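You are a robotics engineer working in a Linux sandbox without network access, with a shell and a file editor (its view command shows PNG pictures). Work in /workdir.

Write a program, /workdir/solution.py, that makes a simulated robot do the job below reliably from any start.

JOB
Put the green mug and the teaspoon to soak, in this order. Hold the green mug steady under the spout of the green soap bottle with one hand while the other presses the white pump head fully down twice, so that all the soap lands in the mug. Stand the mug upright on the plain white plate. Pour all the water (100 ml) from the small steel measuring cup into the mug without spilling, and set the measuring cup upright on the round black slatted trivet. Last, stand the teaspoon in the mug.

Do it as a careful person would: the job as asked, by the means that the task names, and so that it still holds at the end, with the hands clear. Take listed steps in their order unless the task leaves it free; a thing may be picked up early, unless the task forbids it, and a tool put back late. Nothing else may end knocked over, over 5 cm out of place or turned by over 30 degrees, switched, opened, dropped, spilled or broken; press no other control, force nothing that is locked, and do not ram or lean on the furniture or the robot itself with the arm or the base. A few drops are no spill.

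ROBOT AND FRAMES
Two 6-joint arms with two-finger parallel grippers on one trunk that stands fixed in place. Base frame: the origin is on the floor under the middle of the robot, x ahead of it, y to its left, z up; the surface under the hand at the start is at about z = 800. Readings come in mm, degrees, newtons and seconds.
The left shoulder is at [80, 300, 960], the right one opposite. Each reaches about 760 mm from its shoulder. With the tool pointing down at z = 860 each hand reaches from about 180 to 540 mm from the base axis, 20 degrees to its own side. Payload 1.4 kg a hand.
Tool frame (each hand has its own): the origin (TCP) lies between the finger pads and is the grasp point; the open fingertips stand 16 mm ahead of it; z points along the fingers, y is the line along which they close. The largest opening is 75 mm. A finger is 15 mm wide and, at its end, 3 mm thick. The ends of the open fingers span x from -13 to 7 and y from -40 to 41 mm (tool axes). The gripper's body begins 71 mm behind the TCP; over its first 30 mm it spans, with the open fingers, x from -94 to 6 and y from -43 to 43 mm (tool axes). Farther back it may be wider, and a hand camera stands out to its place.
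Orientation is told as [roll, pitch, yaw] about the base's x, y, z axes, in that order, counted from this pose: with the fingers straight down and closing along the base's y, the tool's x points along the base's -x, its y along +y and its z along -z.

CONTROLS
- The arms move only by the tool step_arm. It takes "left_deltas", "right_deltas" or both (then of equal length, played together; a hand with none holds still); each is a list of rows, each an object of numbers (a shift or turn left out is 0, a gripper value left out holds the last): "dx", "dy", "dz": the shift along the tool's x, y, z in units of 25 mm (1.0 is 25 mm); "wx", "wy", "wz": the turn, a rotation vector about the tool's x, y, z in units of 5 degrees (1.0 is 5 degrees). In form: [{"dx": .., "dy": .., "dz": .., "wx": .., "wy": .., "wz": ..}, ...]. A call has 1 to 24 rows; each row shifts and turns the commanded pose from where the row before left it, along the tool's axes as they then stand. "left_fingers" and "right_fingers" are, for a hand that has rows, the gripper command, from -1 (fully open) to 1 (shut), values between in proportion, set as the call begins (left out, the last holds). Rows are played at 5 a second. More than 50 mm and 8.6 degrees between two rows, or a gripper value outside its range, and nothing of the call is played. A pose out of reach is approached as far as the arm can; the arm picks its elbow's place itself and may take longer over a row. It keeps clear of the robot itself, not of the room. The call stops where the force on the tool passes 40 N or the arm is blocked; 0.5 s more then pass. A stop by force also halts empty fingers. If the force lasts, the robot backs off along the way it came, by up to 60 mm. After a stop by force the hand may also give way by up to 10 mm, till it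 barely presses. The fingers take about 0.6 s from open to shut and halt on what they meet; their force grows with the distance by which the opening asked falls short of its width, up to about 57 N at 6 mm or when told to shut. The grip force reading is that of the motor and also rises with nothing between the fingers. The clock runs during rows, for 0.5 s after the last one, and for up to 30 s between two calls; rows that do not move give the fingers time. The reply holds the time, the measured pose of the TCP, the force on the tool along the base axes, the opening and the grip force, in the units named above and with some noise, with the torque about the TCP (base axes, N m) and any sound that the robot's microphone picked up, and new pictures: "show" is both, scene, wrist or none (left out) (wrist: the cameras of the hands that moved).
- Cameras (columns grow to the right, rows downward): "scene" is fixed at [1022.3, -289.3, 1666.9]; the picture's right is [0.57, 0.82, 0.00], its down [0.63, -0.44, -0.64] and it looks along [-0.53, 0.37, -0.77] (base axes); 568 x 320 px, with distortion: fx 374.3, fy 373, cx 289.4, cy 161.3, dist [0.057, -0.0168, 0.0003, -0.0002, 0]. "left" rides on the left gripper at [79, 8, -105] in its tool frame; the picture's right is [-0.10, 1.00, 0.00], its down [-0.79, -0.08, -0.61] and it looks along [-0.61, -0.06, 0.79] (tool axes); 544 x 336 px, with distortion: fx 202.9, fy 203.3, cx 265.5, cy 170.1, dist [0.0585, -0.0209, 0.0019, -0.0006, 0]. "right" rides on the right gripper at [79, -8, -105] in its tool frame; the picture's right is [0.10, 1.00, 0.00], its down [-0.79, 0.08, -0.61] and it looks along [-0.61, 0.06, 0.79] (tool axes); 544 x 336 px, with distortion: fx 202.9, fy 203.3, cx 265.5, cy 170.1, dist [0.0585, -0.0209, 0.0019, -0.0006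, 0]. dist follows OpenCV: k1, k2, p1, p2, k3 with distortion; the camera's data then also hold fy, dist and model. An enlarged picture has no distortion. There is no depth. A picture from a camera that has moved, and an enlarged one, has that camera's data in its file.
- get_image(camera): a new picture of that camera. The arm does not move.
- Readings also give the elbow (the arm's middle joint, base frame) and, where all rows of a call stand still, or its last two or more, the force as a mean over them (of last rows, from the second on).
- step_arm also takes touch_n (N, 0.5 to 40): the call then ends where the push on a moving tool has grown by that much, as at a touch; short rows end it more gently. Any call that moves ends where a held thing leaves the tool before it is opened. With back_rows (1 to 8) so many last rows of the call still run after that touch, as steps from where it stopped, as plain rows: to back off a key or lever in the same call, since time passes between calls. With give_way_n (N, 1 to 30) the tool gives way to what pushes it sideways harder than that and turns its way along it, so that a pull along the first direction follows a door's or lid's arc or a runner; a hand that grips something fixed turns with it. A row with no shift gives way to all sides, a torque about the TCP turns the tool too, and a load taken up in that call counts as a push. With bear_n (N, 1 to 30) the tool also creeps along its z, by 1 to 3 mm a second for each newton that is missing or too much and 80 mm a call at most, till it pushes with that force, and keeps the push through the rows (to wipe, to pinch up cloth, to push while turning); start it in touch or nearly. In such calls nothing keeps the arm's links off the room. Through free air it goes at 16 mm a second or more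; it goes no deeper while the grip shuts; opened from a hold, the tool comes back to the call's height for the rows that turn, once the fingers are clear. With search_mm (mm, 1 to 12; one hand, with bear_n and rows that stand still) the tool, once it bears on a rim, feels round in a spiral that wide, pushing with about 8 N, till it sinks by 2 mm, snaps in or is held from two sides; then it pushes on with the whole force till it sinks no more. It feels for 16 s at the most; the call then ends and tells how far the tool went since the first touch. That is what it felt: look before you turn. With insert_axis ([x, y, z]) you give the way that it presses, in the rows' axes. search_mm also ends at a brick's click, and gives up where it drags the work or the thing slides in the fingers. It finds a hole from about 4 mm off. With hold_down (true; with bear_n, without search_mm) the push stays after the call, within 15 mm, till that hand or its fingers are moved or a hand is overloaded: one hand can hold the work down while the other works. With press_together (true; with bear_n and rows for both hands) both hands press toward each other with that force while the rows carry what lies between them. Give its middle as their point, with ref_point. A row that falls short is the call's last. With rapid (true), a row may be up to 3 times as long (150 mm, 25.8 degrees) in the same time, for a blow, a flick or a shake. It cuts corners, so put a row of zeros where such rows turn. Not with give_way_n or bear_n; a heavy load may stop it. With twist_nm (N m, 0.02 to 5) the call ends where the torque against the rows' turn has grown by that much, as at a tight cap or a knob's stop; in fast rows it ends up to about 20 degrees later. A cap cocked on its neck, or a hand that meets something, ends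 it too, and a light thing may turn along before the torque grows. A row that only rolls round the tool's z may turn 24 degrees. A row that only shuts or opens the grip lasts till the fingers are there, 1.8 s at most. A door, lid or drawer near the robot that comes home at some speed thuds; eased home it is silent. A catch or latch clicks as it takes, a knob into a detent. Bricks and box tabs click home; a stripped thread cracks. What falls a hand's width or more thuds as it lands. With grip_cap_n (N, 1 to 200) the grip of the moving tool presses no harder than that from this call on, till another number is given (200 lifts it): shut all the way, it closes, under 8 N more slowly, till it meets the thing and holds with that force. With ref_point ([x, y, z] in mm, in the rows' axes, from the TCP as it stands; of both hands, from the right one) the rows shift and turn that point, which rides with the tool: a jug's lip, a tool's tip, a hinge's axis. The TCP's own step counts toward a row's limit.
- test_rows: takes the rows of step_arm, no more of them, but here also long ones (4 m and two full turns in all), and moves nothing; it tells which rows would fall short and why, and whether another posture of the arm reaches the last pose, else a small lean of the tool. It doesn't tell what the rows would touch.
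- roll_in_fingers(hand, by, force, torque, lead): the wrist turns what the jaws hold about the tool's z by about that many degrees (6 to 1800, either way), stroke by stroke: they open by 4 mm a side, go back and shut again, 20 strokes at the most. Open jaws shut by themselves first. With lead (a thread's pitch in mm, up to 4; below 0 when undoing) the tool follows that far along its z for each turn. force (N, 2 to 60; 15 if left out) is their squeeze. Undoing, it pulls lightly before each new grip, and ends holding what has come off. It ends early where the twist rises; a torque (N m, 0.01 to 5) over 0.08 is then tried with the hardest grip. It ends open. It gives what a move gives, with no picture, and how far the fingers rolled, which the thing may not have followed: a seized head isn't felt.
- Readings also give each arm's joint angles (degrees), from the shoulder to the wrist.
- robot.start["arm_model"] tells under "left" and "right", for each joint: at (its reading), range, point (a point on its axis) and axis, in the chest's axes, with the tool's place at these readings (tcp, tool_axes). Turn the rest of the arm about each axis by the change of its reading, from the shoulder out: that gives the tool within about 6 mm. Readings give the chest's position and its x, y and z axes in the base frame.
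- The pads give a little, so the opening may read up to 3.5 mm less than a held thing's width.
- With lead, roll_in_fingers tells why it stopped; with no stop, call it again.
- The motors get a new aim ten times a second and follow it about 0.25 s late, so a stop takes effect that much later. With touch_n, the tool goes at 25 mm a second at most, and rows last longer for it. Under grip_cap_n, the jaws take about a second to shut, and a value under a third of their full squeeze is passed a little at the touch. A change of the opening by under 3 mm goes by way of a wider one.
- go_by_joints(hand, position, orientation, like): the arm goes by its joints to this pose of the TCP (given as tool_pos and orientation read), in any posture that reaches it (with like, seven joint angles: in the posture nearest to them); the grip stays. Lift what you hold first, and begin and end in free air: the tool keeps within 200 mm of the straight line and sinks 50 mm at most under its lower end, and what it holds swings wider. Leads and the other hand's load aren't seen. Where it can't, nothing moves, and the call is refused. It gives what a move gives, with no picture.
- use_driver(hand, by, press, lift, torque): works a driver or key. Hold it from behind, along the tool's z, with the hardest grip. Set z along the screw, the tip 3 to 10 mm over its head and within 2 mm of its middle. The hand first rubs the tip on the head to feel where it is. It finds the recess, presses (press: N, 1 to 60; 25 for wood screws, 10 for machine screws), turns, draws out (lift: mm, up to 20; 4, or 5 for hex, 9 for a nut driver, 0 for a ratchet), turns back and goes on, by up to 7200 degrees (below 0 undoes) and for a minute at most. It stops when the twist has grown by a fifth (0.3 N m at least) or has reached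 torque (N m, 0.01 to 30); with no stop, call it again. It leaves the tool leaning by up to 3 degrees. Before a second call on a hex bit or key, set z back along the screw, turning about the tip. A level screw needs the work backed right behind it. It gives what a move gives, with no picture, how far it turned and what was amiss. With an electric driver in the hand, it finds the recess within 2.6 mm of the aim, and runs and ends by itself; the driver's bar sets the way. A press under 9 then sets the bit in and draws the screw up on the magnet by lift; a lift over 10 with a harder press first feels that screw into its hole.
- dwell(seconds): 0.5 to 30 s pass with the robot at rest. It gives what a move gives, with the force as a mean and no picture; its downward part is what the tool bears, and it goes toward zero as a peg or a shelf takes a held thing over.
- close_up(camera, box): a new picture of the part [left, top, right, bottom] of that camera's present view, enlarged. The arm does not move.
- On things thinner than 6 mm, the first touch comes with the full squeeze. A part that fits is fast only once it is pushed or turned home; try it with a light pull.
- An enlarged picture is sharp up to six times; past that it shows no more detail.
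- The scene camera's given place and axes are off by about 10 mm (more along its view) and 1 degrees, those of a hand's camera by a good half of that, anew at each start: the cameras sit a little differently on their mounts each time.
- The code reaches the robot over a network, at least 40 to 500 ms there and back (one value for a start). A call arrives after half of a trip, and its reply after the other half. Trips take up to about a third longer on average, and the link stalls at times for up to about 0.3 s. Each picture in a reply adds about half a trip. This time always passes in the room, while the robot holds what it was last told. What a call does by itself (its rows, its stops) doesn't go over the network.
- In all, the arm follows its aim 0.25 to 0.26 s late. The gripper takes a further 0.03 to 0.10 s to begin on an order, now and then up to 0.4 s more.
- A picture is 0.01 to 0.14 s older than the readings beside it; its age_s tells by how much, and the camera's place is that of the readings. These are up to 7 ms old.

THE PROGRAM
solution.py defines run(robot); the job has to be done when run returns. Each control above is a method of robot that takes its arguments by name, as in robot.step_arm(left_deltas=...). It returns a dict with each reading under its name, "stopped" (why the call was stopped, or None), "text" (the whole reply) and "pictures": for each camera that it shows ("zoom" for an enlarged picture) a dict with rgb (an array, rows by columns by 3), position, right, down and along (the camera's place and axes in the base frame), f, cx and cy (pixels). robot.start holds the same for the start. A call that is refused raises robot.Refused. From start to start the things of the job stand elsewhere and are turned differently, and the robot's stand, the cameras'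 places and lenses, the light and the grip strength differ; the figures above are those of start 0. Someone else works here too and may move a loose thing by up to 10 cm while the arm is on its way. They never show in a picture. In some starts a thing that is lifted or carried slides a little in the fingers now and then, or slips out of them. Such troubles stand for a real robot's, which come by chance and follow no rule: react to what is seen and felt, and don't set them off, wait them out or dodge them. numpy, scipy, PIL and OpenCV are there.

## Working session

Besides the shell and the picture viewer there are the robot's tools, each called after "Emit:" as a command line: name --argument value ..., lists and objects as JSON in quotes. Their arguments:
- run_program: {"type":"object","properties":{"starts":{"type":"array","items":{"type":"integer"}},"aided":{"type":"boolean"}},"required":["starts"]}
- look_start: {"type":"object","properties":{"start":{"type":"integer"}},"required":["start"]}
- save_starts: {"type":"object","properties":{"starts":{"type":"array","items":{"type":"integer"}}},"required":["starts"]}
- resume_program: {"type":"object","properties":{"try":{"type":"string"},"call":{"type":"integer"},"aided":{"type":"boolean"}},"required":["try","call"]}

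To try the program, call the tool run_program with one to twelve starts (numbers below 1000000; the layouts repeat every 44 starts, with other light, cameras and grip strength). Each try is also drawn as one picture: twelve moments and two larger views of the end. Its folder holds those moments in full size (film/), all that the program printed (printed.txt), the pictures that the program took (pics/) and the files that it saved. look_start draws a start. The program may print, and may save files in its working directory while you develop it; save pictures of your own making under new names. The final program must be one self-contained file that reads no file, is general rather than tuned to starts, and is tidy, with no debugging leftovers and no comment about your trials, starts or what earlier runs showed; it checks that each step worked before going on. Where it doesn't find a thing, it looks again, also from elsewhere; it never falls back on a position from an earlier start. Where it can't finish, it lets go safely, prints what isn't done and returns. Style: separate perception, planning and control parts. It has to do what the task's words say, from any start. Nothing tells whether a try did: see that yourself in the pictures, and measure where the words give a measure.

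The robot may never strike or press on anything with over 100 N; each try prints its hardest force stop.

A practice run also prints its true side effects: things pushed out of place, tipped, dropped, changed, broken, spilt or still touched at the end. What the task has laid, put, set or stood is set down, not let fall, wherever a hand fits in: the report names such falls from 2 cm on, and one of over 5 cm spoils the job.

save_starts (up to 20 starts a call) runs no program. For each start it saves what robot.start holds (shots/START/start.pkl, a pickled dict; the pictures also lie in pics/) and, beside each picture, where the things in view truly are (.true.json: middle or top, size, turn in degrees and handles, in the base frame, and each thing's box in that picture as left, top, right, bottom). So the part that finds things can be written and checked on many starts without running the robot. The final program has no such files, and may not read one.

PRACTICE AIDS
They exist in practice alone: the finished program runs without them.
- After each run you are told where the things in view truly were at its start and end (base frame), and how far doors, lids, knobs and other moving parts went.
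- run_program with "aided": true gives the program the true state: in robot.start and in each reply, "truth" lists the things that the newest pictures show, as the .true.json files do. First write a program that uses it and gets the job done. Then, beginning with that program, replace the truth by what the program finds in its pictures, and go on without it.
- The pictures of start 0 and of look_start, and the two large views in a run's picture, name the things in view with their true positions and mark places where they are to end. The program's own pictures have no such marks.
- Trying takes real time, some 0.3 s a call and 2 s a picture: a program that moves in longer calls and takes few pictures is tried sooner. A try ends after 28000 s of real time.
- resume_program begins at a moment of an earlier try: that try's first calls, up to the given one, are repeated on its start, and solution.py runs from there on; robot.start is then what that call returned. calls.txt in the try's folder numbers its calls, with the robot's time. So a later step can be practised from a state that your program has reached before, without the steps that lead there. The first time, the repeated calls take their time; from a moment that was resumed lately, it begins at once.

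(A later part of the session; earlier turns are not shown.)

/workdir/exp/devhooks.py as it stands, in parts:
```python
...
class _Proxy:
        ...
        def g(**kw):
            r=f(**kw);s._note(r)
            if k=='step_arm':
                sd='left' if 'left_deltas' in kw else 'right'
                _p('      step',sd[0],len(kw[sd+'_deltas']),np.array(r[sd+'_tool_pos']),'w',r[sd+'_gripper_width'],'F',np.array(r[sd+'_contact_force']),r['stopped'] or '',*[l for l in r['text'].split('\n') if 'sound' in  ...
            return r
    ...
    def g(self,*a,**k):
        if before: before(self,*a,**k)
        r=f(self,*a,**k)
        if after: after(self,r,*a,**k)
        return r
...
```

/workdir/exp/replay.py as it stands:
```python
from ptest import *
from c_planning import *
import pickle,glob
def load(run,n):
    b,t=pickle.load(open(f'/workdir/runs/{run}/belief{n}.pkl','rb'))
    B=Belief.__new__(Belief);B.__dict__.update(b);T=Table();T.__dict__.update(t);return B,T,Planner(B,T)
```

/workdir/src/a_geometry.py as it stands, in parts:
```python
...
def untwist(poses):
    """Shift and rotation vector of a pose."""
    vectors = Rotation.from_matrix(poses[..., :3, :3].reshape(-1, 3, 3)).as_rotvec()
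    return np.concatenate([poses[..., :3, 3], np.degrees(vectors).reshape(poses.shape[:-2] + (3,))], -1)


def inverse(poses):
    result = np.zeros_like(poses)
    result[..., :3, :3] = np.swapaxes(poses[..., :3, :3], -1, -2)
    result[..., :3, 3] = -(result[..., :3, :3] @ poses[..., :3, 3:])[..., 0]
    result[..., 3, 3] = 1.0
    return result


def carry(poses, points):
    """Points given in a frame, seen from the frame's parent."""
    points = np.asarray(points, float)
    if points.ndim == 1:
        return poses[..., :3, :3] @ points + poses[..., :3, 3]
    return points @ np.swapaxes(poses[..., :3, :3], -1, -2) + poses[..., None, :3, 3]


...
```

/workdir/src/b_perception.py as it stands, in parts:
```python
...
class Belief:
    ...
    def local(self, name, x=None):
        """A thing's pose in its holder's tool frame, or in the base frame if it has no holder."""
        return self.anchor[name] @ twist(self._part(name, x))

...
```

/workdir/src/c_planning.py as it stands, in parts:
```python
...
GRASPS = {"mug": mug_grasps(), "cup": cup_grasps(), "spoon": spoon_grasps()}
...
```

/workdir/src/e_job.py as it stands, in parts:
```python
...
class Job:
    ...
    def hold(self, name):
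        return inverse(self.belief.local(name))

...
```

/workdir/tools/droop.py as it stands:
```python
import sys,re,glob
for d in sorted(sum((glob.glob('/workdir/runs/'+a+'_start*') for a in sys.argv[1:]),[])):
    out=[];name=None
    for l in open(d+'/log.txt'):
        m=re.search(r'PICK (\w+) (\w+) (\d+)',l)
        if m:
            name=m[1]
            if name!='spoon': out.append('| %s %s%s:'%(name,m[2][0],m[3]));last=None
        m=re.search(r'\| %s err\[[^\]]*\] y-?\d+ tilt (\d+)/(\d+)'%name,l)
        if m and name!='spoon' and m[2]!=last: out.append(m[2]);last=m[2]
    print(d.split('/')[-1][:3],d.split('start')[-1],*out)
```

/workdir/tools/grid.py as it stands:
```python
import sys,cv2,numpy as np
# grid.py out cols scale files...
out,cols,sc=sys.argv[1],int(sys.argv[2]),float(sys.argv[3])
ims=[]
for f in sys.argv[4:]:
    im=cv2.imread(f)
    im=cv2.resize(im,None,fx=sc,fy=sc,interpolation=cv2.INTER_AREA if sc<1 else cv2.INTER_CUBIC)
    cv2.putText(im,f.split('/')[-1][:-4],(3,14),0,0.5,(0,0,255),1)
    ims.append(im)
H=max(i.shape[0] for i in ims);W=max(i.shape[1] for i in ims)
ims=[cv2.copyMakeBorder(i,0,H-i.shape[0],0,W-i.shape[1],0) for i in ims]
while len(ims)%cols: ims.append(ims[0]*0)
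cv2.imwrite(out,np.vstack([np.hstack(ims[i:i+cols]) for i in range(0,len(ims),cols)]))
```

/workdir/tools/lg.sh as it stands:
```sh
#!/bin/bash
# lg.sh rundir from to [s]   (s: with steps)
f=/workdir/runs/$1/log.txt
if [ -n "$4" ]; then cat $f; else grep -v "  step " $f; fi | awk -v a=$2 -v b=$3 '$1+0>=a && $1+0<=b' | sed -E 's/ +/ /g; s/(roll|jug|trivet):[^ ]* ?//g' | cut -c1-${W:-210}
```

Emit:
run_program --starts '[35,42,49,60,79,71,22,24,29,30,32,33]' --aided true

```text
start 35: the program ran to its end; ended at 793 s after 530 calls; force stops 0; side effects: none; picture: runs/034_start35/film.png
truly, at the start (base frame, mm): mug middle [580.0, -216.0, 847.0], turned -132.0 degrees; soap pump middle [756.0, -93.0, 965.0], slid to -0.0 (shut 0.0, open 13.0); side plate middle [785.0, -382.0, 810.0], turned -23.0 degrees; measuring cup middle [403.0, -39.0, 826.0], turned 176.0 degrees; trivet middle [815.0, 138.0, 809.0], turned 59.0 degrees; teaspoon middle [531.0, 77.0, 807.0], turned 39.0 degrees; measuring jug middle [658.0, 304.0, 872.0], turned 95.0 degrees; soap bottle middle [764.0, -85.0, 866.0], turned 45.0 degrees
truly, at the end (base frame, mm): mug middle [766.0, -383.0, 854.0], turned 179.0 degrees; soap pump middle [756.0, -93.0, 965.0], slid to -0.0 (shut 0.0, open 13.0); side plate middle [785.0, -382.0, 810.0], turned -23.0 degrees; measuring cup middle [738.0, 147.0, 844.0], turned -180.0 degrees; trivet middle [815.0, 138.0, 809.0], turned 58.0 degrees; teaspoon middle [794.0, -405.0, 879.0], turned 107.0 degrees
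truly, parts that move: soap pump slides from 0 (shut) to 13 (open) mm: -0 at the start, -0 to 2.7 on the way, -0 at the end
teaspoon in the mug: the spoon is no longer in the fingers
All done.

start 42: the program ran to its end; ended at 863 s after 542 calls; force stops 0; side effects: none; picture: runs/034_start42/film.png
truly, at the start (base frame, mm): mug middle [634.0, -109.0, 847.0], turned 50.0 degrees; soap pump middle [756.0, -22.0, 965.0], slid to -0.0 (shut 0.0, open 13.0); side plate middle [783.0, -306.0, 810.0], turned -39.0 degrees; measuring cup middle [599.0, 17.0, 826.0], turned -139.0 degrees; trivet middle [771.0, 177.0, 809.0], turned 135.0 degrees; teaspoon middle [472.0, 223.0, 807.0], turned 128.0 degrees; measuring jug middle [658.0, 375.0, 872.0], turned 95.0 degrees
truly, at the end (base frame, mm): mug middle [767.0, -306.0, 854.0], turned -179.0 degrees; soap pump middle [756.0, -22.0, 965.0], slid to -0.0 (shut 0.0, open 13.0); side plate middle [783.0, -306.0, 810.0], turned -39.0 degrees; measuring cup middle [711.0, 191.0, 844.0], turned 165.0 degrees; trivet middle [771.0, 177.0, 809.0], turned 135.0 degrees; teaspoon middle [792.0, -328.0, 878.0], turned 115.0 degrees
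truly, parts that move: soap pump slides from 0 (shut) to 13 (open) mm: -0 at the start, -0 to 3.4 on the way, -0 at the end
water in the mug: the right arm does not reach
water in the mug: the right arm does not reach
water in the mug: something holds the right hand up
water in the mug: the right arm does not reach
water in the mug: the right arm does not reach
water in the mug: the cup needs another way
All done.

start 49: the program ran to its end; ended at 644 s after 422 calls; force stops 0; side effects: none; picture: runs/034_start49/film.png
truly, at the start (base frame, mm): mug middle [468.0, -238.0, 847.0], turned -114.0 degrees; soap pump middle [569.0, -300.0, 965.0], slid to -0.0 (shut 0.0, open 13.0); side plate middle [383.0, -484.0, 810.0], turned -137.0 degrees; measuring cup middle [386.0, -48.0, 826.0], turned -103.0 degrees; trivet middle [775.0, -182.0, 809.0], turned 176.0 degrees; teaspoon middle [583.0, -67.0, 807.0], turned -81.0 degrees; soap bottle middle [580.0, -300.0, 866.0], turned 0.0 degrees; small tray middle [767.0, -474.0, 810.0], turned 90.0 degrees; plastic cup middle [773.0, -524.0, 841.0], turned 65.0 degrees
truly, at the end (base frame, mm): mug middle [384.0, -467.0, 854.0], turned 91.0 degrees; soap pump middle [569.0, -300.0, 965.0], slid to -0.0 (shut 0.0, open 13.0); side plate middle [383.0, -484.0, 810.0], turned -137.0 degrees; measuring cup middle [740.0, -185.0, 844.0], turned -180.0 degrees; trivet middle [775.0, -182.0, 809.0], turned 176.0 degrees; teaspoon middle [409.0, -481.0, 879.0], turned -172.0 degrees; kitchen roll middle [370.0, -750.0, 915.0], turned 90.0 degrees
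truly, parts that move: soap pump slides from 0 (shut) to 13 (open) mm: -0 at the start, -0 to 3.4 on the way, -0 at the end; thermometer button slides from 0 (shut) to 2 (open) mm: -0 at the start, -0 to -0 on the way, -0 at the end
All done.

start 60: the program ran to its end; ended at 693 s after 352 calls; force stops 0; side effects: none; picture: runs/034_start60/film.png
truly, at the start (base frame, mm): mug middle [376.0, -184.0, 847.0], turned 5.0 degrees; soap pump middle [519.0, -250.0, 965.0], slid to -0.0 (shut 0.0, open 13.0); side plate middle [350.0, -442.0, 810.0], turned 30.0 degrees; measuring cup middle [429.0, 11.0, 826.0], turned -84.0 degrees; trivet middle [752.0, -148.0, 809.0], turned 5.0 degrees; teaspoon middle [604.0, -104.0, 807.0], turned 71.0 degrees; soap bottle middle [530.0, -250.0, 866.0], turned 0.0 degrees; small tray middle [717.0, -424.0, 810.0], turned 90.0 degrees; plastic cup middle [723.0, -474.0, 841.0], turned 65.0 degrees; measuring jug middle [730.0, 100.0, 872.0], turned 50.0 degrees; kitchen roll middle [320.0, -700.0, 915.0], turned 90.0 degrees
truly, at the end (base frame, mm): mug middle [370.0, -441.0, 854.0], turned 15.0 degrees; soap pump middle [519.0, -250.0, 965.0], slid to -0.0 (shut 0.0, open 13.0); side plate middle [350.0, -442.0, 810.0], turned 30.0 degrees; measuring cup middle [710.0, -151.0, 844.0], turned 178.0 degrees; trivet middle [752.0, -148.0, 809.0], turned 5.0 degrees; teaspoon middle [376.0, -444.0, 878.0], turned 174.0 degrees; kitchen roll middle [320.0, -700.0, 915.0], turned 90.0 degrees; soap bottle middle [530.0, -250.0, 866.0], turned 0.0 degrees
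truly, parts that move: soap pump slides from 0 (shut) to 13 (open) mm: -0 at the start, -0 to 2.8 on the way, -0 at the end; thermometer button slides from 0 (shut) to 2 (open) mm: -0 at the start, -0 to -0 on the way, -0 at the end
All done.

start 79: the program ran to its end; ended at 894 s after 593 calls; force stops 0; side effects: spilled 76 ml or g; something was spilt; picture: runs/034_start79/film.png
truly, at the start (base frame, mm): mug middle [580.0, -216.0, 847.0], turned -132.0 degrees; soap pump middle [756.0, -93.0, 965.0], slid to -0.0 (shut 0.0, open 13.0); side plate middle [785.0, -382.0, 810.0], turned -23.0 degrees; measuring cup middle [403.0, -39.0, 826.0], turned 176.0 degrees; trivet middle [815.0, 138.0, 809.0], turned 59.0 degrees; teaspoon middle [531.0, 77.0, 807.0], turned 39.0 degrees; measuring jug middle [658.0, 304.0, 872.0], turned 95.0 degrees; soap bottle middle [764.0, -85.0, 866.0], turned 45.0 degrees
truly, at the end (base frame, mm): mug middle [768.0, -384.0, 854.0], turned 179.0 degrees; soap pump middle [756.0, -93.0, 965.0], slid to -0.0 (shut 0.0, open 13.0); side plate middle [785.0, -382.0, 810.0], turned -23.0 degrees; measuring cup middle [731.0, 144.0, 844.0], turned 178.0 degrees; trivet middle [815.0, 138.0, 809.0], turned 58.0 degrees; teaspoon middle [793.0, -363.0, 878.0], turned -101.0 degrees
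truly, parts that move: soap pump slides from 0 (shut) to 13 (open) mm: -0 at the start, -0 to 2.6 on the way, -0 at the end; thermometer button slides from 0 (shut) to 2 (open) mm: -0 at the start, -0 to -0 on the way, -0 at the end
water in the mug: the right arm was stopped: stopped in row 13 (right hand): the held thing left the tool; the commanded pose is now the measured one
All done.

start 71: the program ran to its end; ended at 559 s after 339 calls; force stops 0; side effects: stored mug tipped; stored mug was dropped, not set down; picture: runs/034_start71/film.png
truly, at the start (base frame, mm): mug middle [591.0, -179.0, 847.0], turned -147.0 degrees; soap pump middle [756.0, -22.0, 965.0], slid to -0.0 (shut 0.0, open 13.0); side plate middle [779.0, -288.0, 810.0], turned -72.0 degrees; measuring cup middle [446.0, 45.0, 826.0], turned -148.0 degrees; trivet middle [771.0, 177.0, 809.0], turned 135.0 degrees; teaspoon middle [566.0, 192.0, 807.0], turned -157.0 degrees; measuring jug middle [658.0, 375.0, 872.0], turned 95.0 degrees
truly, at the end (base frame, mm): soap pump middle [756.0, -22.0, 965.0], slid to -0.0 (shut 0.0, open 13.0); side plate middle [779.0, -288.0, 810.0], turned -72.0 degrees; measuring cup middle [446.0, 45.0, 826.0], turned -148.0 degrees; trivet middle [771.0, 177.0, 809.0], turned 135.0 degrees; teaspoon middle [566.0, 192.0, 807.0], turned -157.0 degrees
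truly, parts that move: soap pump slides from 0 (shut) to 13 (open) mm: -0 at the start, -0 to 0.8 on the way, -0 at the end
soap in the mug: the mug has been moved
soap in the mug: something holds the left hand up
soap in the mug: the mug needs another way
soap in the mug: the right arm was stopped: stopped in row 8 (right hand): the held thing left the tool; the commanded pose is now the measured one
Giving up: the mug was not found
Not done: soap in the mug, mug on the plate, water in the mug, measuring cup on the trivet, teaspoon in the mug

start 22: the program ran to its end; ended at 571 s after 347 calls; force stops 0; side effects: none; picture: runs/034_start22/film.png
truly, at the start (base frame, mm): mug middle [447.0, 43.0, 847.0], turned 88.0 degrees; soap pump middle [569.0, 0.0, 965.0], slid to -0.0 (shut 0.0, open 13.0); side plate middle [389.0, -237.0, 810.0], turned -132.0 degrees; measuring cup middle [497.0, 156.0, 826.0], turned 1.0 degrees; trivet middle [720.0, 130.0, 809.0], turned 90.0 degrees; teaspoon middle [589.0, 309.0, 807.0], turned 60.0 degrees; kitchen roll middle [370.0, -450.0, 915.0], turned 90.0 degrees; soap bottle middle [580.0, 0.0, 866.0], turned 0.0 degrees; measuring jug middle [780.0, 350.0, 872.0], turned 50.0 degrees; plastic cup middle [773.0, -224.0, 841.0], turned 65.0 degrees; small tray middle [767.0, -174.0, 810.0], turned 90.0 degrees; frying pan middle [736.0, -416.0, 840.0], turned 109.0 degrees
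truly, at the end (base frame, mm): mug middle [388.0, -222.0, 854.0], turned 90.0 degrees; soap pump middle [569.0, 0.0, 965.0], slid to -0.0 (shut 0.0, open 13.0); side plate middle [389.0, -237.0, 810.0], turned -132.0 degrees; measuring cup middle [680.0, 132.0, 844.0], turned -180.0 degrees; trivet middle [720.0, 130.0, 809.0], turned 90.0 degrees; teaspoon middle [405.0, -254.0, 877.0], turned 129.0 degrees; kitchen roll middle [370.0, -450.0, 915.0], turned 90.0 degrees
truly, parts that move: soap pump slides from 0 (shut) to 13 (open) mm: -0 at the start, -0 to 2.7 on the way, -0 at the end; thermometer button slides from 0 (shut) to 2 (open) mm: -0 at the start, -0 to -0 on the way, -0 at the end
soap in the mug: the mug has been moved
teaspoon in the mug: the spoon needs another way
All done.

start 24: the program ran to its end; ended at 572 s after 310 calls; force stops 0; side effects: none; picture: runs/034_start24/film.png
truly, at the start (base frame, mm): mug middle [410.0, -23.0, 847.0], turned 172.0 degrees; soap pump middle [519.0, -50.0, 965.0], slid to -0.0 (shut 0.0, open 13.0); side plate middle [388.0, -214.0, 810.0], turned 176.0 degrees; measuring cup middle [409.0, 89.0, 826.0], turned -175.0 degrees; trivet middle [726.0, 64.0, 809.0], turned -18.0 degrees; teaspoon middle [511.0, 301.0, 807.0], turned -132.0 degrees; kitchen roll middle [320.0, -500.0, 915.0], turned 90.0 degrees; soap bottle middle [530.0, -50.0, 866.0], turned 0.0 degrees; plastic cup middle [723.0, -274.0, 841.0], turned 65.0 degrees; measuring jug middle [730.0, 300.0, 872.0], turned 50.0 degrees; small tray middle [717.0, -224.0, 810.0], turned 90.0 degrees; frying pan middle [686.0, -466.0, 840.0], turned 109.0 degrees
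truly, at the end (base frame, mm): mug middle [375.0, -208.0, 854.0], turned 150.0 degrees; soap pump middle [519.0, -50.0, 965.0], slid to -0.0 (shut 0.0, open 13.0); side plate middle [388.0, -214.0, 810.0], turned 176.0 degrees; measuring cup middle [692.0, 85.0, 844.0], turned 150.0 degrees; trivet middle [726.0, 64.0, 809.0], turned -18.0 degrees; teaspoon middle [404.0, -234.0, 877.0], turned 127.0 degrees; kitchen roll middle [320.0, -500.0, 915.0], turned 90.0 degrees
truly, parts that move: soap pump slides from 0 (shut) to 13 (open) mm: -0 at the start, -0 to 2.5 on the way, -0 at the end
teaspoon in the mug: the spoon has been moved
All done.

start 29: the program ran to its end; ended at 681 s after 374 calls; force stops 0; side effects: none; picture: runs/034_start29/film.png
truly, at the start (base frame, mm): mug middle [378.0, -244.0, 847.0], turned 18.0 degrees; soap pump middle [519.0, -250.0, 965.0], slid to -0.0 (shut 0.0, open 13.0); side plate middle [322.0, -502.0, 810.0], turned 169.0 degrees; measuring cup middle [310.0, -35.0, 826.0], turned 99.0 degrees; trivet middle [727.0, -133.0, 809.0], turned 78.0 degrees; teaspoon middle [535.0, -100.0, 807.0], turned 88.0 degrees; kitchen roll middle [320.0, -700.0, 915.0], turned 90.0 degrees; measuring jug middle [730.0, 100.0, 872.0], turned 50.0 degrees
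truly, at the end (base frame, mm): mug middle [309.0, -517.0, 854.0], turned -134.0 degrees; soap pump middle [519.0, -250.0, 965.0], slid to -0.0 (shut 0.0, open 13.0); side plate middle [322.0, -502.0, 810.0], turned 169.0 degrees; measuring cup middle [686.0, -133.0, 844.0], turned 180.0 degrees; trivet middle [727.0, -133.0, 809.0], turned 78.0 degrees; teaspoon middle [350.0, -504.0, 881.0], turned 148.0 degrees; kitchen roll middle [320.0, -700.0, 915.0], turned 90.0 degrees
truly, parts that move: soap pump slides from 0 (shut) to 13 (open) mm: -0 at the start, -0 to 3.1 on the way, -0 at the end; thermometer button slides from 0 (shut) to 2 (open) mm: -0 at the start, -0 to -0 on the way, -0 at the end
All done.

start 30: the program ran to its end; ended at 529 s after 352 calls; force stops 0; side effects: none; picture: runs/034_start30/film.png
truly, at the start (base frame, mm): mug middle [340.0, -185.0, 847.0], turned -179.0 degrees; soap pump middle [520.0, -250.0, 965.0], slid to -0.0 (shut 0.0, open 13.0); side plate middle [341.0, -465.0, 810.0], turned -23.0 degrees; measuring cup middle [340.0, 3.0, 826.0], turned -135.0 degrees; trivet middle [753.0, -155.0, 809.0], turned 179.0 degrees; teaspoon middle [575.0, -83.0, 807.0], turned 107.0 degrees; soap bottle middle [531.0, -250.0, 866.0], turned 0.0 degrees; small tray middle [717.0, -424.0, 810.0], turned 90.0 degrees; plastic cup middle [723.0, -474.0, 841.0], turned 65.0 degrees; measuring jug middle [730.0, 100.0, 872.0], turned 50.0 degrees; kitchen roll middle [320.0, -700.0, 915.0], turned 90.0 degrees
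truly, at the end (base frame, mm): mug middle [341.0, -448.0, 854.0], turned 91.0 degrees; soap pump middle [520.0, -250.0, 965.0], slid to -0.0 (shut 0.0, open 13.0); side plate middle [341.0, -465.0, 810.0], turned -23.0 degrees; measuring cup middle [712.0, -158.0, 844.0], turned -180.0 degrees; trivet middle [753.0, -155.0, 809.0], turned 179.0 degrees; teaspoon middle [366.0, -464.0, 879.0], turned -179.0 degrees; kitchen roll middle [320.0, -700.0, 915.0], turned 90.0 degrees; soap bottle middle [531.0, -250.0, 866.0], turned 0.0 degrees
truly, parts that move: soap pump slides from 0 (shut) to 13 (open) mm: -0 at the start, -0 to 2.7 on the way, -0 at the end
teaspoon in the mug: the spoon needs another way
All done.

start 32: the program ran to its end; ended at 413 s after 242 calls; force stops 0; side effects: stored mug tipped; stored mug was dropped, not set down; picture: runs/034_start32/film.png
truly, at the start (base frame, mm): mug middle [505.0, 25.0, 847.0], turned 158.0 degrees; soap pump middle [619.0, 50.0, 965.0], slid to -0.0 (shut 0.0, open 13.0); side plate middle [468.0, -191.0, 810.0], turned -102.0 degrees; measuring cup middle [460.0, 205.0, 826.0], turned -37.0 degrees; trivet middle [770.0, 180.0, 809.0], turned 90.0 degrees; teaspoon middle [621.0, 300.0, 807.0], turned 86.0 degrees; kitchen roll middle [420.0, -400.0, 915.0], turned 90.0 degrees; soap bottle middle [630.0, 50.0, 866.0], turned 0.0 degrees; frying pan middle [786.0, -366.0, 840.0], turned 109.0 degrees; plastic cup middle [823.0, -174.0, 841.0], turned 65.0 degrees; small tray middle [817.0, -124.0, 810.0], turned 90.0 degrees; skimmer middle [450.0, -700.0, 809.0], turned 90.0 degrees; tongs middle [585.0, -705.0, 815.0], turned 90.0 degrees; measuring jug middle [830.0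, 400.0, 872.0], turned 50.0 degrees
truly, at the end (base frame, mm): mug middle [421.0, 4.0, 831.0], turned 150.0 degrees; soap pump middle [619.0, 50.0, 965.0], slid to -0.0 (shut 0.0, open 13.0); side plate middle [468.0, -193.0, 810.0], turned -102.0 degrees; measuring cup middle [460.0, 205.0, 826.0], turned -37.0 degrees; trivet middle [770.0, 180.0, 809.0], turned 90.0 degrees; teaspoon middle [621.0, 300.0, 807.0], turned 86.0 degrees; kitchen roll middle [420.0, -400.0, 915.0], turned 90.0 degrees
truly, parts that move: soap pump slides from 0 (shut) to 13 (open) mm: -0 at the start, -0 to -0 on the way, -0 at the end
soap in the mug: the right arm was stopped: stopped in row 1 (right hand): the held thing left the tool; the commanded pose is now the measured one
Giving up: the mug was not found
Not done: soap in the mug, mug on the plate, water in the mug, measuring cup on the trivet, teaspoon in the mug

start 33: the program ran to its end; ended at 536 s after 343 calls; force stops 0; side effects: none; picture: runs/034_start33/film.png
truly, at the start (base frame, mm): mug middle [385.0, -78.0, 847.0], turned 96.0 degrees; soap pump middle [519.0, -150.0, 965.0], slid to -0.0 (shut 0.0, open 13.0); side plate middle [383.0, -383.0, 810.0], turned -174.0 degrees; measuring cup middle [360.0, 116.0, 826.0], turned 53.0 degrees; trivet middle [731.0, -50.0, 809.0], turned 81.0 degrees; teaspoon middle [544.0, -19.0, 807.0], turned -11.0 degrees; soap bottle middle [530.0, -150.0, 866.0], turned 0.0 degrees; kitchen roll middle [320.0, -600.0, 915.0], turned 90.0 degrees; small tray middle [717.0, -324.0, 810.0], turned 90.0 degrees; plastic cup middle [723.0, -374.0, 841.0], turned 65.0 degrees; measuring jug middle [730.0, 200.0, 872.0], turned 50.0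 degrees
truly, at the end (base frame, mm): mug middle [400.0, -377.0, 854.0], turned 16.0 degrees; soap pump middle [519.0, -150.0, 965.0], slid to -0.0 (shut 0.0, open 13.0); side plate middle [383.0, -383.0, 810.0], turned -174.0 degrees; measuring cup middle [688.0, -49.0, 844.0], turned 178.0 degrees; trivet middle [731.0, -50.0, 809.0], turned 80.0 degrees; teaspoon middle [381.0, -406.0, 879.0], turned 85.0 degrees; kitchen roll middle [320.0, -600.0, 915.0], turned 90.0 degrees
truly, parts that move: soap pump slides from 0 (shut) to 13 (open) mm: -0 at the start, -0 to 2.8 on the way, -0 at the end; thermometer button slides from 0 (shut) to 2 (open) mm: -0 at the start, -0 to -0 on the way, -0 at the end
All done.
```

```bash
cd /workdir && for r in 32 79 71; do echo "=== $r"; t=$(grep -m1 "left the tool" runs/034_start$r/log.txt | awk '{print $1}'); W=190 tools/lg.sh 034_start$r $(python3 -c "print($t-26)") $(python3 -c "print($t+6)") s | grep -v " view "; done
```

```text
=== 32
 107.5 check right {'mug': True} | mug err[ 0 -2 0] y0 tilt 0/0
 110.6 step r 7 [470.1 36.1 866.9] w 44.2 F [0. 0.8 1.8] 
 111.7 step r 2 [468.1 31.8 860. ] w 44.2 F [-2.4 -3.8 0.8] 
 113.2 step r 4 [471. 38. 863.5] w 44.2 F [1.8 1.4 1.3] 
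 114.3 step r 2 [470.5 34.6 862.1] w 44.2 F [1.7 2.1 0.4] 
 114.3 settled right miss 1.8 W -0.2
 115.5 check right {'mug': True} | mug err[ 0 -2 0] y0 tilt 0/0
 117.6 step r 2 [468.8 32.2 861.1] w 44.2 F [-2.9 -5.8 0.1] 
 118.7 step r 2 [469.2 35.5 862.1] w 44.2 F [-3.7 -7.8 0.1] 
 118.7 settled right miss 1.9 W -0.2
 120.9 step r 6 [469.6 35.6 862.7] w 13.7 F [-0.8 -1.9 1. ] 
 123.0 step r 7 [468.7 33.8 864.8] w 13.5 F [ 0.1 -0.4 -3.5] 
 125.1 step r 7 [472.8 34.5 905.8] w 13.9 F [-1.1 -2.8 -0.3] 
 126.3 check right {'mug': True} | mug err[-2 -2 0] y0 tilt 19/19
 126.3 route right 4 m26 gaps [-12.5 23.3] to [ 33.8 26.5 128.1 -51.9 5.4 -4.6]
 132.5 step r 17 [ 481.9 -55.8 1043.8] w 0.0 F [-0.1 -1.2 -0.6] 
 133.3 step r 7 [ 481.5 -55. 1043.4] w 0.0 F [0.8 0.3 0.3] stopped in row 1 (right hand): the held thing left the tool; the commanded pose is now the measured one
 133.3 TROUBLE the right arm was stopped: stopped in row 1 (right hand): the held thing left the tool; the commanded pose is now the measured one
 133.3 RECOVER 19
 135.4 step r 6 [ 481.7 -55.1 1043.6] w 19.9 F [0.1 1.3 0.7] 
 135.4 route right 1 m26 gaps [60. 60.] to [-39. -33.7 100.5 68.2 2.9 2.9]
=== 79
 427.6 check right {'cup': True} | cup err[-1 1 0] y0 tilt 0/0
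 430.1 step r 5 [347.6 -16.9 904.3] w 44.4 F [ 0.3 -1.2 1.9] 
 431.5 step r 4 [347.8 -20.1 900.4] w 44.4 F [ 1.3 4.8 -0.7] 
 432.6 step r 2 [347.9 -20.3 906.4] w 44.4 F [ 0.7 2.5 -0.5] 
 432.6 settled right miss 0.8 W 0.3
 433.7 check right {'cup': True} | cup err[-1 1 0] y0 tilt 0/0
 436.6 step r 7 [347.6 -19.3 866. ] w 44.4 F [0.1 0.3 1.3] 
 436.6 settled right miss 1.9 W 0.5
 437.8 check right {'cup': None} | cup err[-1 1 0] y0 tilt 0/0
 439.7 step r 2 [347.7 -19. 865.1] w 44.4 F [0.3 0.4 1.8] 
 439.7 settled right miss 1.5 W 0.5
 441.8 step r 6 [348.3 -19.2 864.8] w 18.1 F [-1.2 -0.7 2. ] 
 443.8 step r 7 [348.8 -19.5 868.4] w 18.1 F [-1.6 -2.4 -3.7] 
 446.3 step r 9 [350.4 -17.9 917.5] w 17.4 F [ 0.2 -0.5 -2.5] 
 447.4 check right {'cup': True} | cup err[2 0 2] y0 tilt 21/21
 447.4 route right 2 m26 gaps [-3.2 9. ] to [-16.8 36.8 85.1 -17. 21.7 10.1]
 452.6 step r 21 [417.4 -16.1 993.2] w 0.0 F [0.9 1. 1.2] stopped in row 13 (right hand): the held thing left the tool; the commanded pose is now the measured one
 452.6 TROUBLE the right arm was stopped: stopped in row 13 (right hand): the held thing left the tool; the commanded pose is now the measured one
 452.6 RECOVER 85
 454.6 step r 6 [416.8 -16.6 991. ] w 20.0 F [-0.7 -0.7 0.1] 
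 456.8 step r 7 [ 417.5 -18.7 1036.5] w 20.0 F [-0.4 -0.3 -4.3] 
 456.8 route right 1 m26 gaps [60. 60.] to [-39. -33.7 100.5 68.2 2.9 2.9]
=== 71
 288.1 step r 5 [327.3 62.4 912.2] w 43.5 F [ 0.1 -0.6 2.3] 
 289.6 step r 4 [329.7 62.8 913. ] w 43.5 F [ 3.1 1.7 -0.7] 
 290.6 step r 2 [328.3 62.8 912.1] w 43.5 F [1.4 3.4 0.3] 
 291.7 step r 2 [328.1 61.9 912.4] w 43.5 F [ 0.6 -0.2 -1.5] 
 291.7 settled right miss 3.6 W 0.4
 292.8 check right {'mug': True} | mug err[3 1 1] y0 tilt 0/0
 295.9 step r 8 [330.7 62.9 872. ] w 43.5 F [ 0.5 -0.8 2.5] 
 295.9 settled right miss 1.6 W 0.3
 297.1 check right {'mug': None} | mug err[3 1 1] y0 tilt 0/0
 299.0 step r 2 [329.6 61.4 870.2] w 43.5 F [0. 1.1 2.1] 
 300.5 step r 4 [331.1 62.6 872.7] w 43.5 F [-1. 0.4 -2.4] 
 300.5 settled right miss 0.8 W 0.2
 302.5 step r 6 [330.9 62.5 873.2] w 13.5 F [ 0.2 0.4 -0.2] 
 304.6 step r 7 [332.1 62.9 877.1] w 13.5 F [ 1.4 3.2 -4.4] 
 306.8 step r 8 [335.9 67.4 930. ] w 13.5 F [ 0.9 0.4 -5.2] 
 308.0 check right {'mug': True} | mug err[3 1 1] y0 tilt 21/22
 308.0 route right 4 m26 gaps [-10.5 22.9] to [ 10. 38.8 90.6 -16.7 29. 16.2]
 311.8 step r 15 [360. 75.9 966.2] w 0.0 F [-0.8 -1.4 -0.7] stopped in row 8 (right hand): the held thing left the tool; the commanded pose is now the measured one
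 311.8 TROUBLE the right arm was stopped: stopped in row 8 (right hand): the held thing left the tool; the commanded pose is now the measured one
 311.8 RECOVER 60
 313.8 step r 6 [360.3 76. 966.5] w 20.0 F [-1.6 -2.2 -0.4] heard: thud
 316.0 step r 7 [ 361.4 76.5 1015.8] w 20.0 F [-0.2 -0.1 -2.2] 
 316.0 route right 1 m26 gaps [60. 60.] to [-39. -33.7 100.5 68.2 2.9 2.9]
```

View /workdir/runs/034_start32/film.png

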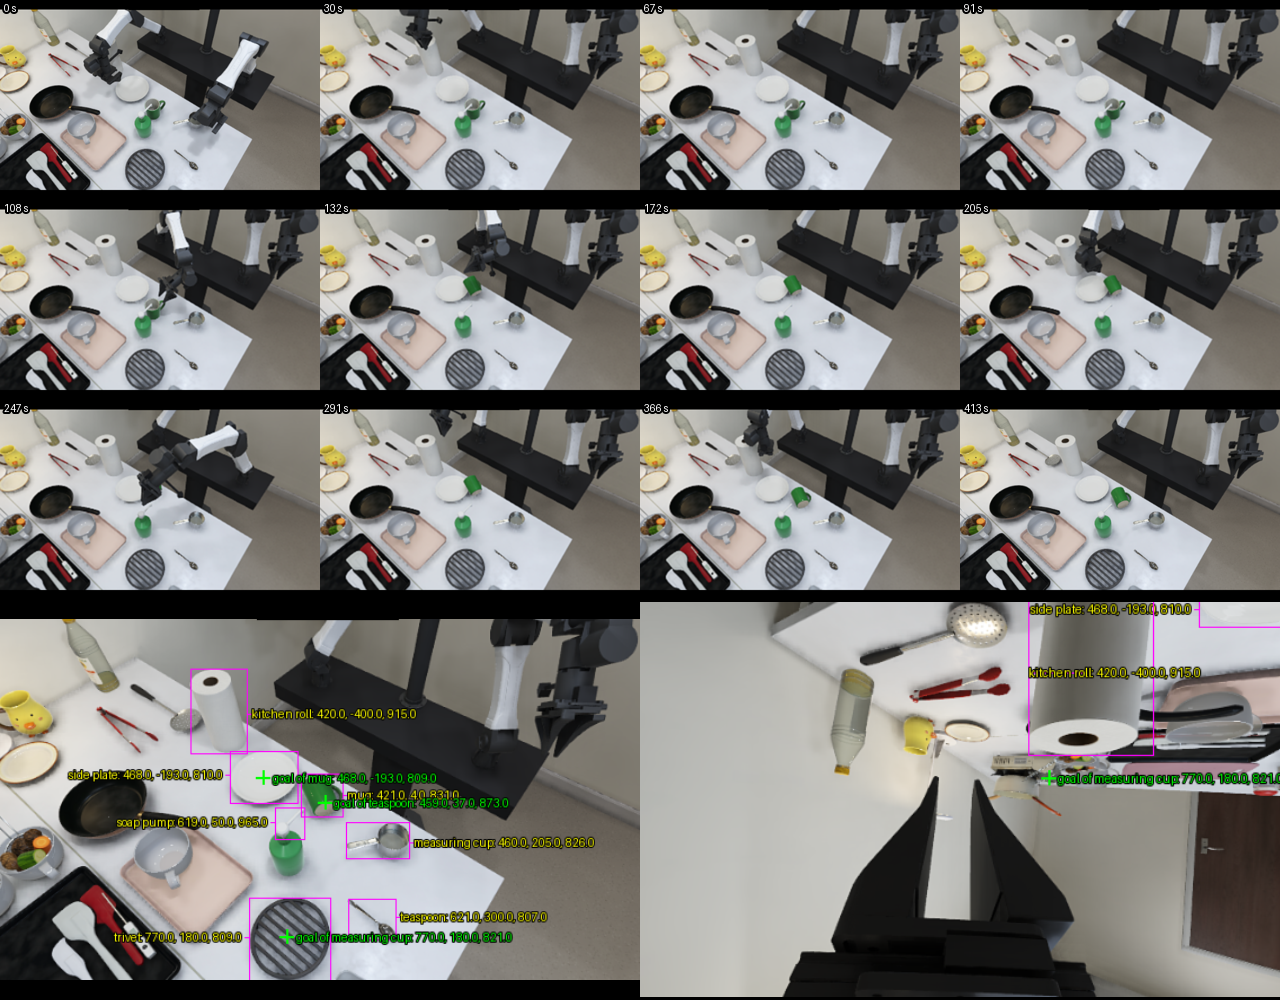

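```bash
cd /workdir && python3 tools/droop.py 034 | cut -c1-240; for r in 32 79 71; do n=$(grep -m1 -B3 "left the tool" runs/034_start$r/log.txt >/dev/null; awk '/left the tool/{print v; exit} / view /{v=$3}' runs/034_start$r/log.txt); echo $r $n; done; grep -h "grip" runs/034_start32/calls.txt | head -3; head -5 runs/034_start32/calls.txt
```

```text
034 22 | mug l1: 0 | mug l2: 0 1 | cup l8: 0 2 1 | cup l4: 0 1 21 0 1
034 24 | mug r2: 0 1 2 1 2 1 | cup l4: 0 2 24 2
034 29 | mug r72: 0 1 0 1 | cup l3: 0 1 0 | cup r4: 0 1 21 1
034 30 | mug r0: 0 4 1 0 4 1 | cup r4: 0 1 22 5 2
034 32 | mug r2: 0 19
034 33 | mug r41: 0 2 1 3 0 | cup l7: 0 1 0 | cup r5: 0 3 2 1 26 10 8
034 35 | mug r2: 0 18 14 0 | mug l2: 0 8 4 2 3 10 0 | mug r2: 0 1 2 1 | cup r5: 0 1 0 22 2 1 0 | cup l5: 0 1
034 42 | mug r48: 0 1 0 1 0 | mug r2: 0 1 2 1 0 | cup r5: 0 2 0 1 0 3 1 | cup r6: 0 1 2 9 23 21 22 0 | cup l4: 0 1 0
034 49 | mug r68: 0 1 0 | mug l2: 0 1 2 0 | mug r1: 0 1 | cup r4: 0 1 21 1
034 60 | mug r57: 0 3 2 0 1 0 2 | cup r4: 0 1 3 1 22 4 2
034 71 | mug r2: 0 | mug r2: 0 1 0 1 2 10 13 14 21 24 | mug r1: 0 22
034 79 | mug r2: 0 1 0 | mug l3: 0 1 0 1 13 0 | mug r2: 0 1 0 1 | cup r5: 0 21 0 | cup l4: 0 1 0 | cup r4: 0 1 3 1 21 2 1 0 | cup l5: 0 4 2
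32 19
79 85
71 60
1 0.3 s close_up
2 0.5 s close_up
3 0.8 s close_up
4 1.1 s close_up
5 1.3 s close_up
```

```bash
cd /workdir && python3 tools/grid.py view/g.png 3 0.7 runs/034_start32/v01{6,8,9}.jpg runs/034_start79/v08{2,4,5}.jpg runs/034_start71/v05{7,9}.jpg runs/034_start71/v060.jpg
```

```text
(no output)
```

View /workdir/view/g.png

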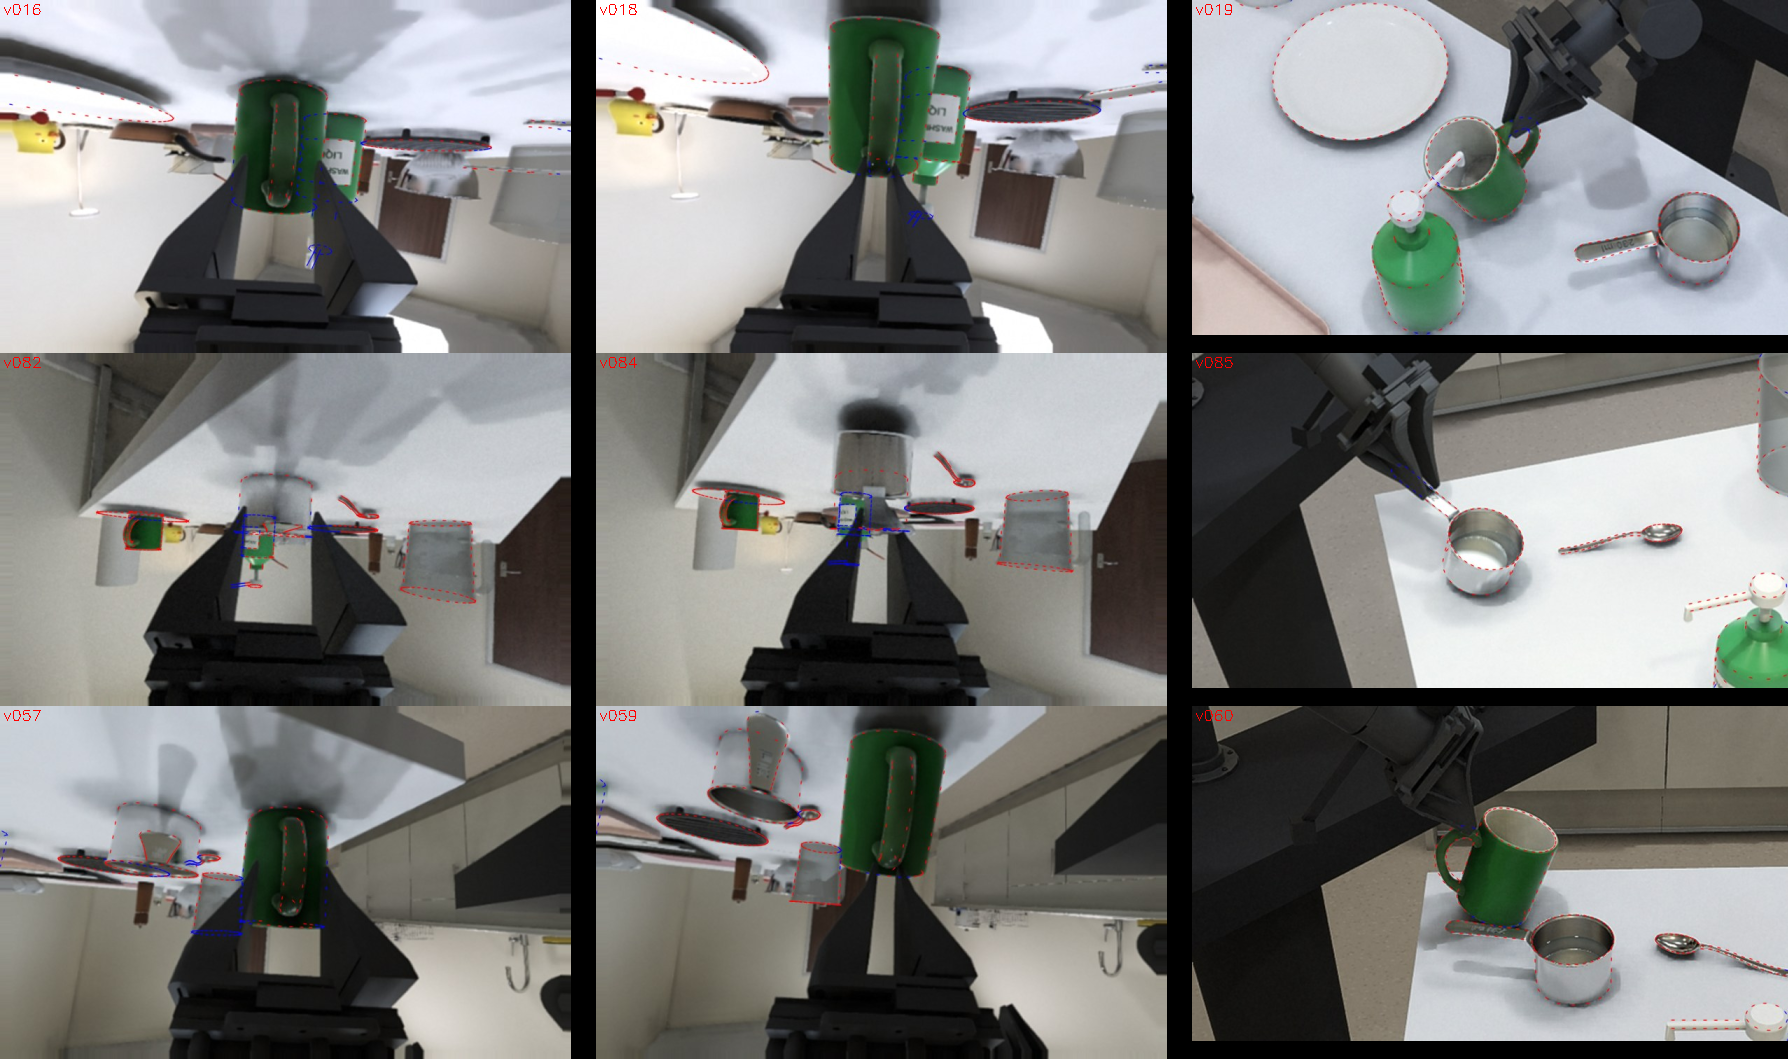

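```bash
cd /workdir/exp; ls ../runs/034_start{71,42}/belief*; cat > t56.py <<'E'
from replay import *
import sys
for run,n,name,gi in (('034_start32',19,'mug',2),('034_start79',85,'cup',5),('034_start71',60,'mug',1),('033_start35',21,'mug',1),('033_start71',41,'mug',2),('033_start79',52,'mug',3),('033_start60',65,'cup',5),('033_start42',0,'mug',2)):
    if n==0: n=int(sorted(glob.glob(f'/workdir/runs/{run}/belief*'))[0].split('belief')[1][:-4])
    B,T,P=load(run,n);hold=inverse(B.local(name));g=GRASPS[name][gi]
    print(run,name,'hold',hold[:3,3].round(),'meant',g.meant[:3,3].round(),'twist',untwist(inverse(g.meant)@hold).round(),'tip',carry(hold,[0,0,16.]).round(),carry(g.meant,[0,0,16.]).round())
E
python3 t56.py; cd ..; W=200 tools/lg.sh 034_start71 120 275 | grep -v -E " view |settled"
```

```text
../runs/034_start42/belief77.pkl
../runs/034_start42/belief79.pkl
../runs/034_start42/belief81.pkl
../runs/034_start42/belief83.pkl
../runs/034_start42/belief85.pkl
../runs/034_start42/belief87.pkl
../runs/034_start71/belief13.pkl
../runs/034_start71/belief35.pkl
../runs/034_start71/belief47.pkl
../runs/034_start71/belief60.pkl
034_start32 mug hold [64. -0. 84.] meant [64.  0. 68.] twist [-14.   0.  -8.  -1. -21.   1.] tip [48. -0. 81.] [50.  0. 60.]
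034_start79 cup hold [91. -1. 58.] meant [88.  0. 50.] twist [ -5.   1.  -8.  -2. -22.  -0.] tip [75. -1. 53.] [76.  0. 39.]
034_start71 mug hold [64. -1. 95.] meant [64.  0. 68.] twist [-19.   1. -19.   2. -24.  -2.] tip [49. -1. 89.] [53.  0. 57.]
033_start35 mug hold [57. -0. 65.] meant [64.  0. 68.] twist [ -3.   0.   7.  -0. -26.  -0.] tip [42. -0. 60.] [53.  0. 57.]
033_start71 mug hold [55.  1. 67.] meant [64.  0. 68.] twist [ -4.  -1.   8.   0. -27.   1.] tip [39.  1. 66.] [50.  0. 60.]
033_start79 mug hold [69.  0. 69.] meant [68.  0. 68.] twist [-0. -0. -1. -0. -6.  0.] tip [53. -0. 64.] [53.  0. 62.]
033_start60 cup hold [89.  1. 45.] meant [88.  0. 50.] twist [  4.  -1.   2.  -0. -24.   1.] tip [73.  2. 41.] [76.  0. 39.]
033_start42 mug hold [57. -0. 68.] meant [64.  0. 68.] twist [ -4.   0.   5.   0. -17.  -1.] tip [42. -0. 64.] [50.  0. 60.]
 123.9 check right {'mug': True} | mug err[ 3 3 -1] y0 tilt 0/0
 123.9 route right 2 m26 gaps [34.1 23. ] to [10.7 43.9 78.9 1.4 27.5 19.2]
 129.1 BROUGHT mug SoapStation () 0 3.7
 130.2 check right {'mug': True, 'bottle': None} | mug err[4 3 0] y0 tilt 0/1 | bottle err[4 4 0] y0 tilt 0/0
 137.0 check right {'mug': True, 'bottle': None} | mug err[4 3 0] y0 tilt 0/0 | bottle err[4 4 0] y0 tilt 0/0
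 141.0 route left 1 m26 gaps [60. 24.] to [-23.5 63. 48.1 -24.5 -2.5 3.1]
 149.5 check left {'mug': None, 'bottle': None} | mug err[4 4 0] y0 tilt 0/1 | bottle err[4 4 0] y0 tilt 0/0
 157.4 check left {'mug': None, 'bottle': True} | mug err[3 3 0] y0 tilt 1/1 | bottle err[4 3 0] y0 tilt 0/0
 163.7 check right {'mug': True, 'bottle': None} | mug err[4 3 0] y0 tilt 1/2 | bottle err[4 3 0] y0 tilt 0/0
 169.5 on_pump True [-1.7 -0.4 1.9] tilt 89
 174.5 on_pump True [-2.2 -0.5 2.3] tilt 89
 179.4 check left {'mug': None, 'bottle': None} | mug err[ 4 3 -1] y0 tilt 2/2 | bottle err[4 3 0] y0 tilt 0/0
 185.8 TROUBLE something holds the left hand up
 185.8 RECOVER 35
 187.9 route left 1 m26 gaps [19.4 60. ] to [ 39. -33.7 100.5 68.2 -2.9 -2.9]
 195.1 route right 1 m26 gaps [ 7.9 22.9] to [10.6 43.1 81.8 -2.6 27.8 18.5]
 196.8 BROUGHT mug SoapStation () 0 3.7
 197.9 check right {'mug': True, 'bottle': None} | mug err[5 2 0] y1 tilt 9/10 | bottle err[4 3 0] y0 tilt 0/0
 204.6 check right {'mug': True, 'bottle': None} | mug err[ 5 3 -2] y0 tilt 9/13 | bottle err[4 3 0] y0 tilt 0/0
 208.3 route left 1 m26 gaps [60. 24.] to [-23.7 62.1 48.8 -24.9 -2.4 3.3]
 216.8 check left {'mug': None, 'bottle': None} | mug err[ 3 3 -3] y1 tilt 12/13 | bottle err[4 3 0] y0 tilt 0/0
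 222.0 check left {'mug': None, 'bottle': None} | mug err[ 2 4 -2] y1 tilt 13/14 | bottle err[4 3 0] y0 tilt 0/0
 227.9 check right {'mug': True, 'bottle': None} | mug err[4 3 0] y0 tilt 13/14 | bottle err[4 3 0] y0 tilt 0/0
 230.0 check right {'mug': True, 'bottle': None} | mug err[5 2 0] y0 tilt 13/14 | bottle err[4 3 0] y0 tilt 0/0
 230.0 TROUBLE the mug needs another way
 230.0 RECOVER 47
 235.1 route left 1 m26 gaps [38.3 60. ] to [ 39. -33.7 100.5 68.2 -2.9 -2.9]
 245.0 route right 2 m26 gaps [ 5.8 50. ] to [ 51.4 9.8 126.5 -22.9 7.7 4.6]
 254.1 BROUGHT mug Station () 32 8.7
 255.3 check right {'mug': True} | mug err[1 2 0] y0 tilt 19/21
 260.0 check right {'mug': True} | mug err[2 1 0] y0 tilt 22/24
```

```bash
cd /workdir; W=200 tools/lg.sh 034_start71 163 200 s; python3 tools/grid.py view/g.png 3 0.7 runs/034_start71/v03{2,3,4,5,6,7}.jpg
```

```text
 163.7 view 32 right mug:0.79/0.7/0 spoon:0.51/0.8/1 
 163.7 view 33 scene bottle:0.71/1.0/0 plate:?0.75/0.3/0,?0.84/0.3/0 mug:0.89/0.8/0 cup:0.73/0.6/0 
 163.7 check right {'mug': True, 'bottle': None} | mug err[4 3 0] y0 tilt 1/2 | bottle err[4 3 0] y0 tilt 0/0
 167.6 step l 11 [ 737.8 -8.7 1006.9] w 0.0 F [ 0.8 -0.8 1.5] 
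 169.5 step l 6 [ 737.5 -8.6 1002.7] w 0.0 F [-3.6 1.6 1.5] 
 169.5 on_pump True [-1.7 -0.4 1.9] tilt 89
 174.5 step l 22 [ 736.9 -8.7 1003. ] w 0.0 F [-2.1 2.2 -0.2] 
 174.5 on_pump True [-2.2 -0.5 2.3] tilt 89
 176.2 step l 5 [ 737.7 -8.7 1005.4] w 0.0 F [-2.6 1.3 -0.9] 
 178.2 step l 7 [ 739.2 -8.9 1028.1] w 0.0 F [-0.8 0.7 -2.1] 
 179.4 view 34 left bottle:?0.63/0.3/0,?0.66/0.3/0 
 179.4 view 35 scene bottle:0.73/1.0/0 plate:?0.82/0.3/0,?0.82/0.4/0 mug:0.88/0.8/0 cup:0.71/0.6/0 
 179.4 check left {'mug': None, 'bottle': None} | mug err[ 4 3 -1] y0 tilt 2/2 | bottle err[4 3 0] y0 tilt 0/0
 182.3 step l 5 [ 738.1 -8.6 1015.3] w 0.0 F [-6.1 3.6 -0.3] 
 183.3 step l 2 [ 739.2 -7.1 1022.5] w 0.0 F [-4.3 1.9 -0.8] 
 184.4 step l 2 [ 737.5 -9.9 1021.6] w 0.0 F [-5.6 2.5 -0.7] 
 185.8 step l 4 [ 740.3 -6.6 1029.4] w 0.0 F [-5.1 2.2 0.3] 
 185.8 settled left miss 9.2 W -0.1
 185.8 TROUBLE something holds the left hand up
 185.8 RECOVER 35
 187.9 step l 6 [ 740.5 -5.6 1030.4] w 20.0 F [-4. 0.6 0.8] 
 187.9 route left 1 m26 gaps [19.4 60. ] to [ 39. -33.7 100.5 68.2 -2.9 -2.9]
 191.7 step l 14 [ 615.3 349.3 1150. ] w 20.0 F [ 1.8 -0.3 0.4] 
 195.1 step l 14 [ 226.3 429.1 1133.7] w 20.0 F [1. 0.2 1.7] 
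 195.1 route right 1 m26 gaps [ 7.9 22.9] to [10.6 43.1 81.8 -2.6 27.8 18.5]
 196.8 step r 5 [ 643.9 -123.3 896.7] w 13.5 F [ 7.9 1.7 -2.5] 
 196.8 BROUGHT mug SoapStation () 0 3.7
 197.9 view 36 right plate:?0.66/0.3/4 mug:0.70/0.8/6 spoon:0.59/0.9/0 
 197.9 view 37 scene bottle:0.74/1.0/0 plate:?0.81/0.3/0,?0.72/0.4/0 mug:0.83/0.8/7 cup:0.83/0.7/0 spoon:0.82/1.0/0 
 197.9 check right {'mug': True, 'bottle': None} | mug err[5 2 0] y1 tilt 9/10 | bottle err[4 3 0] y0 tilt 0/0
```

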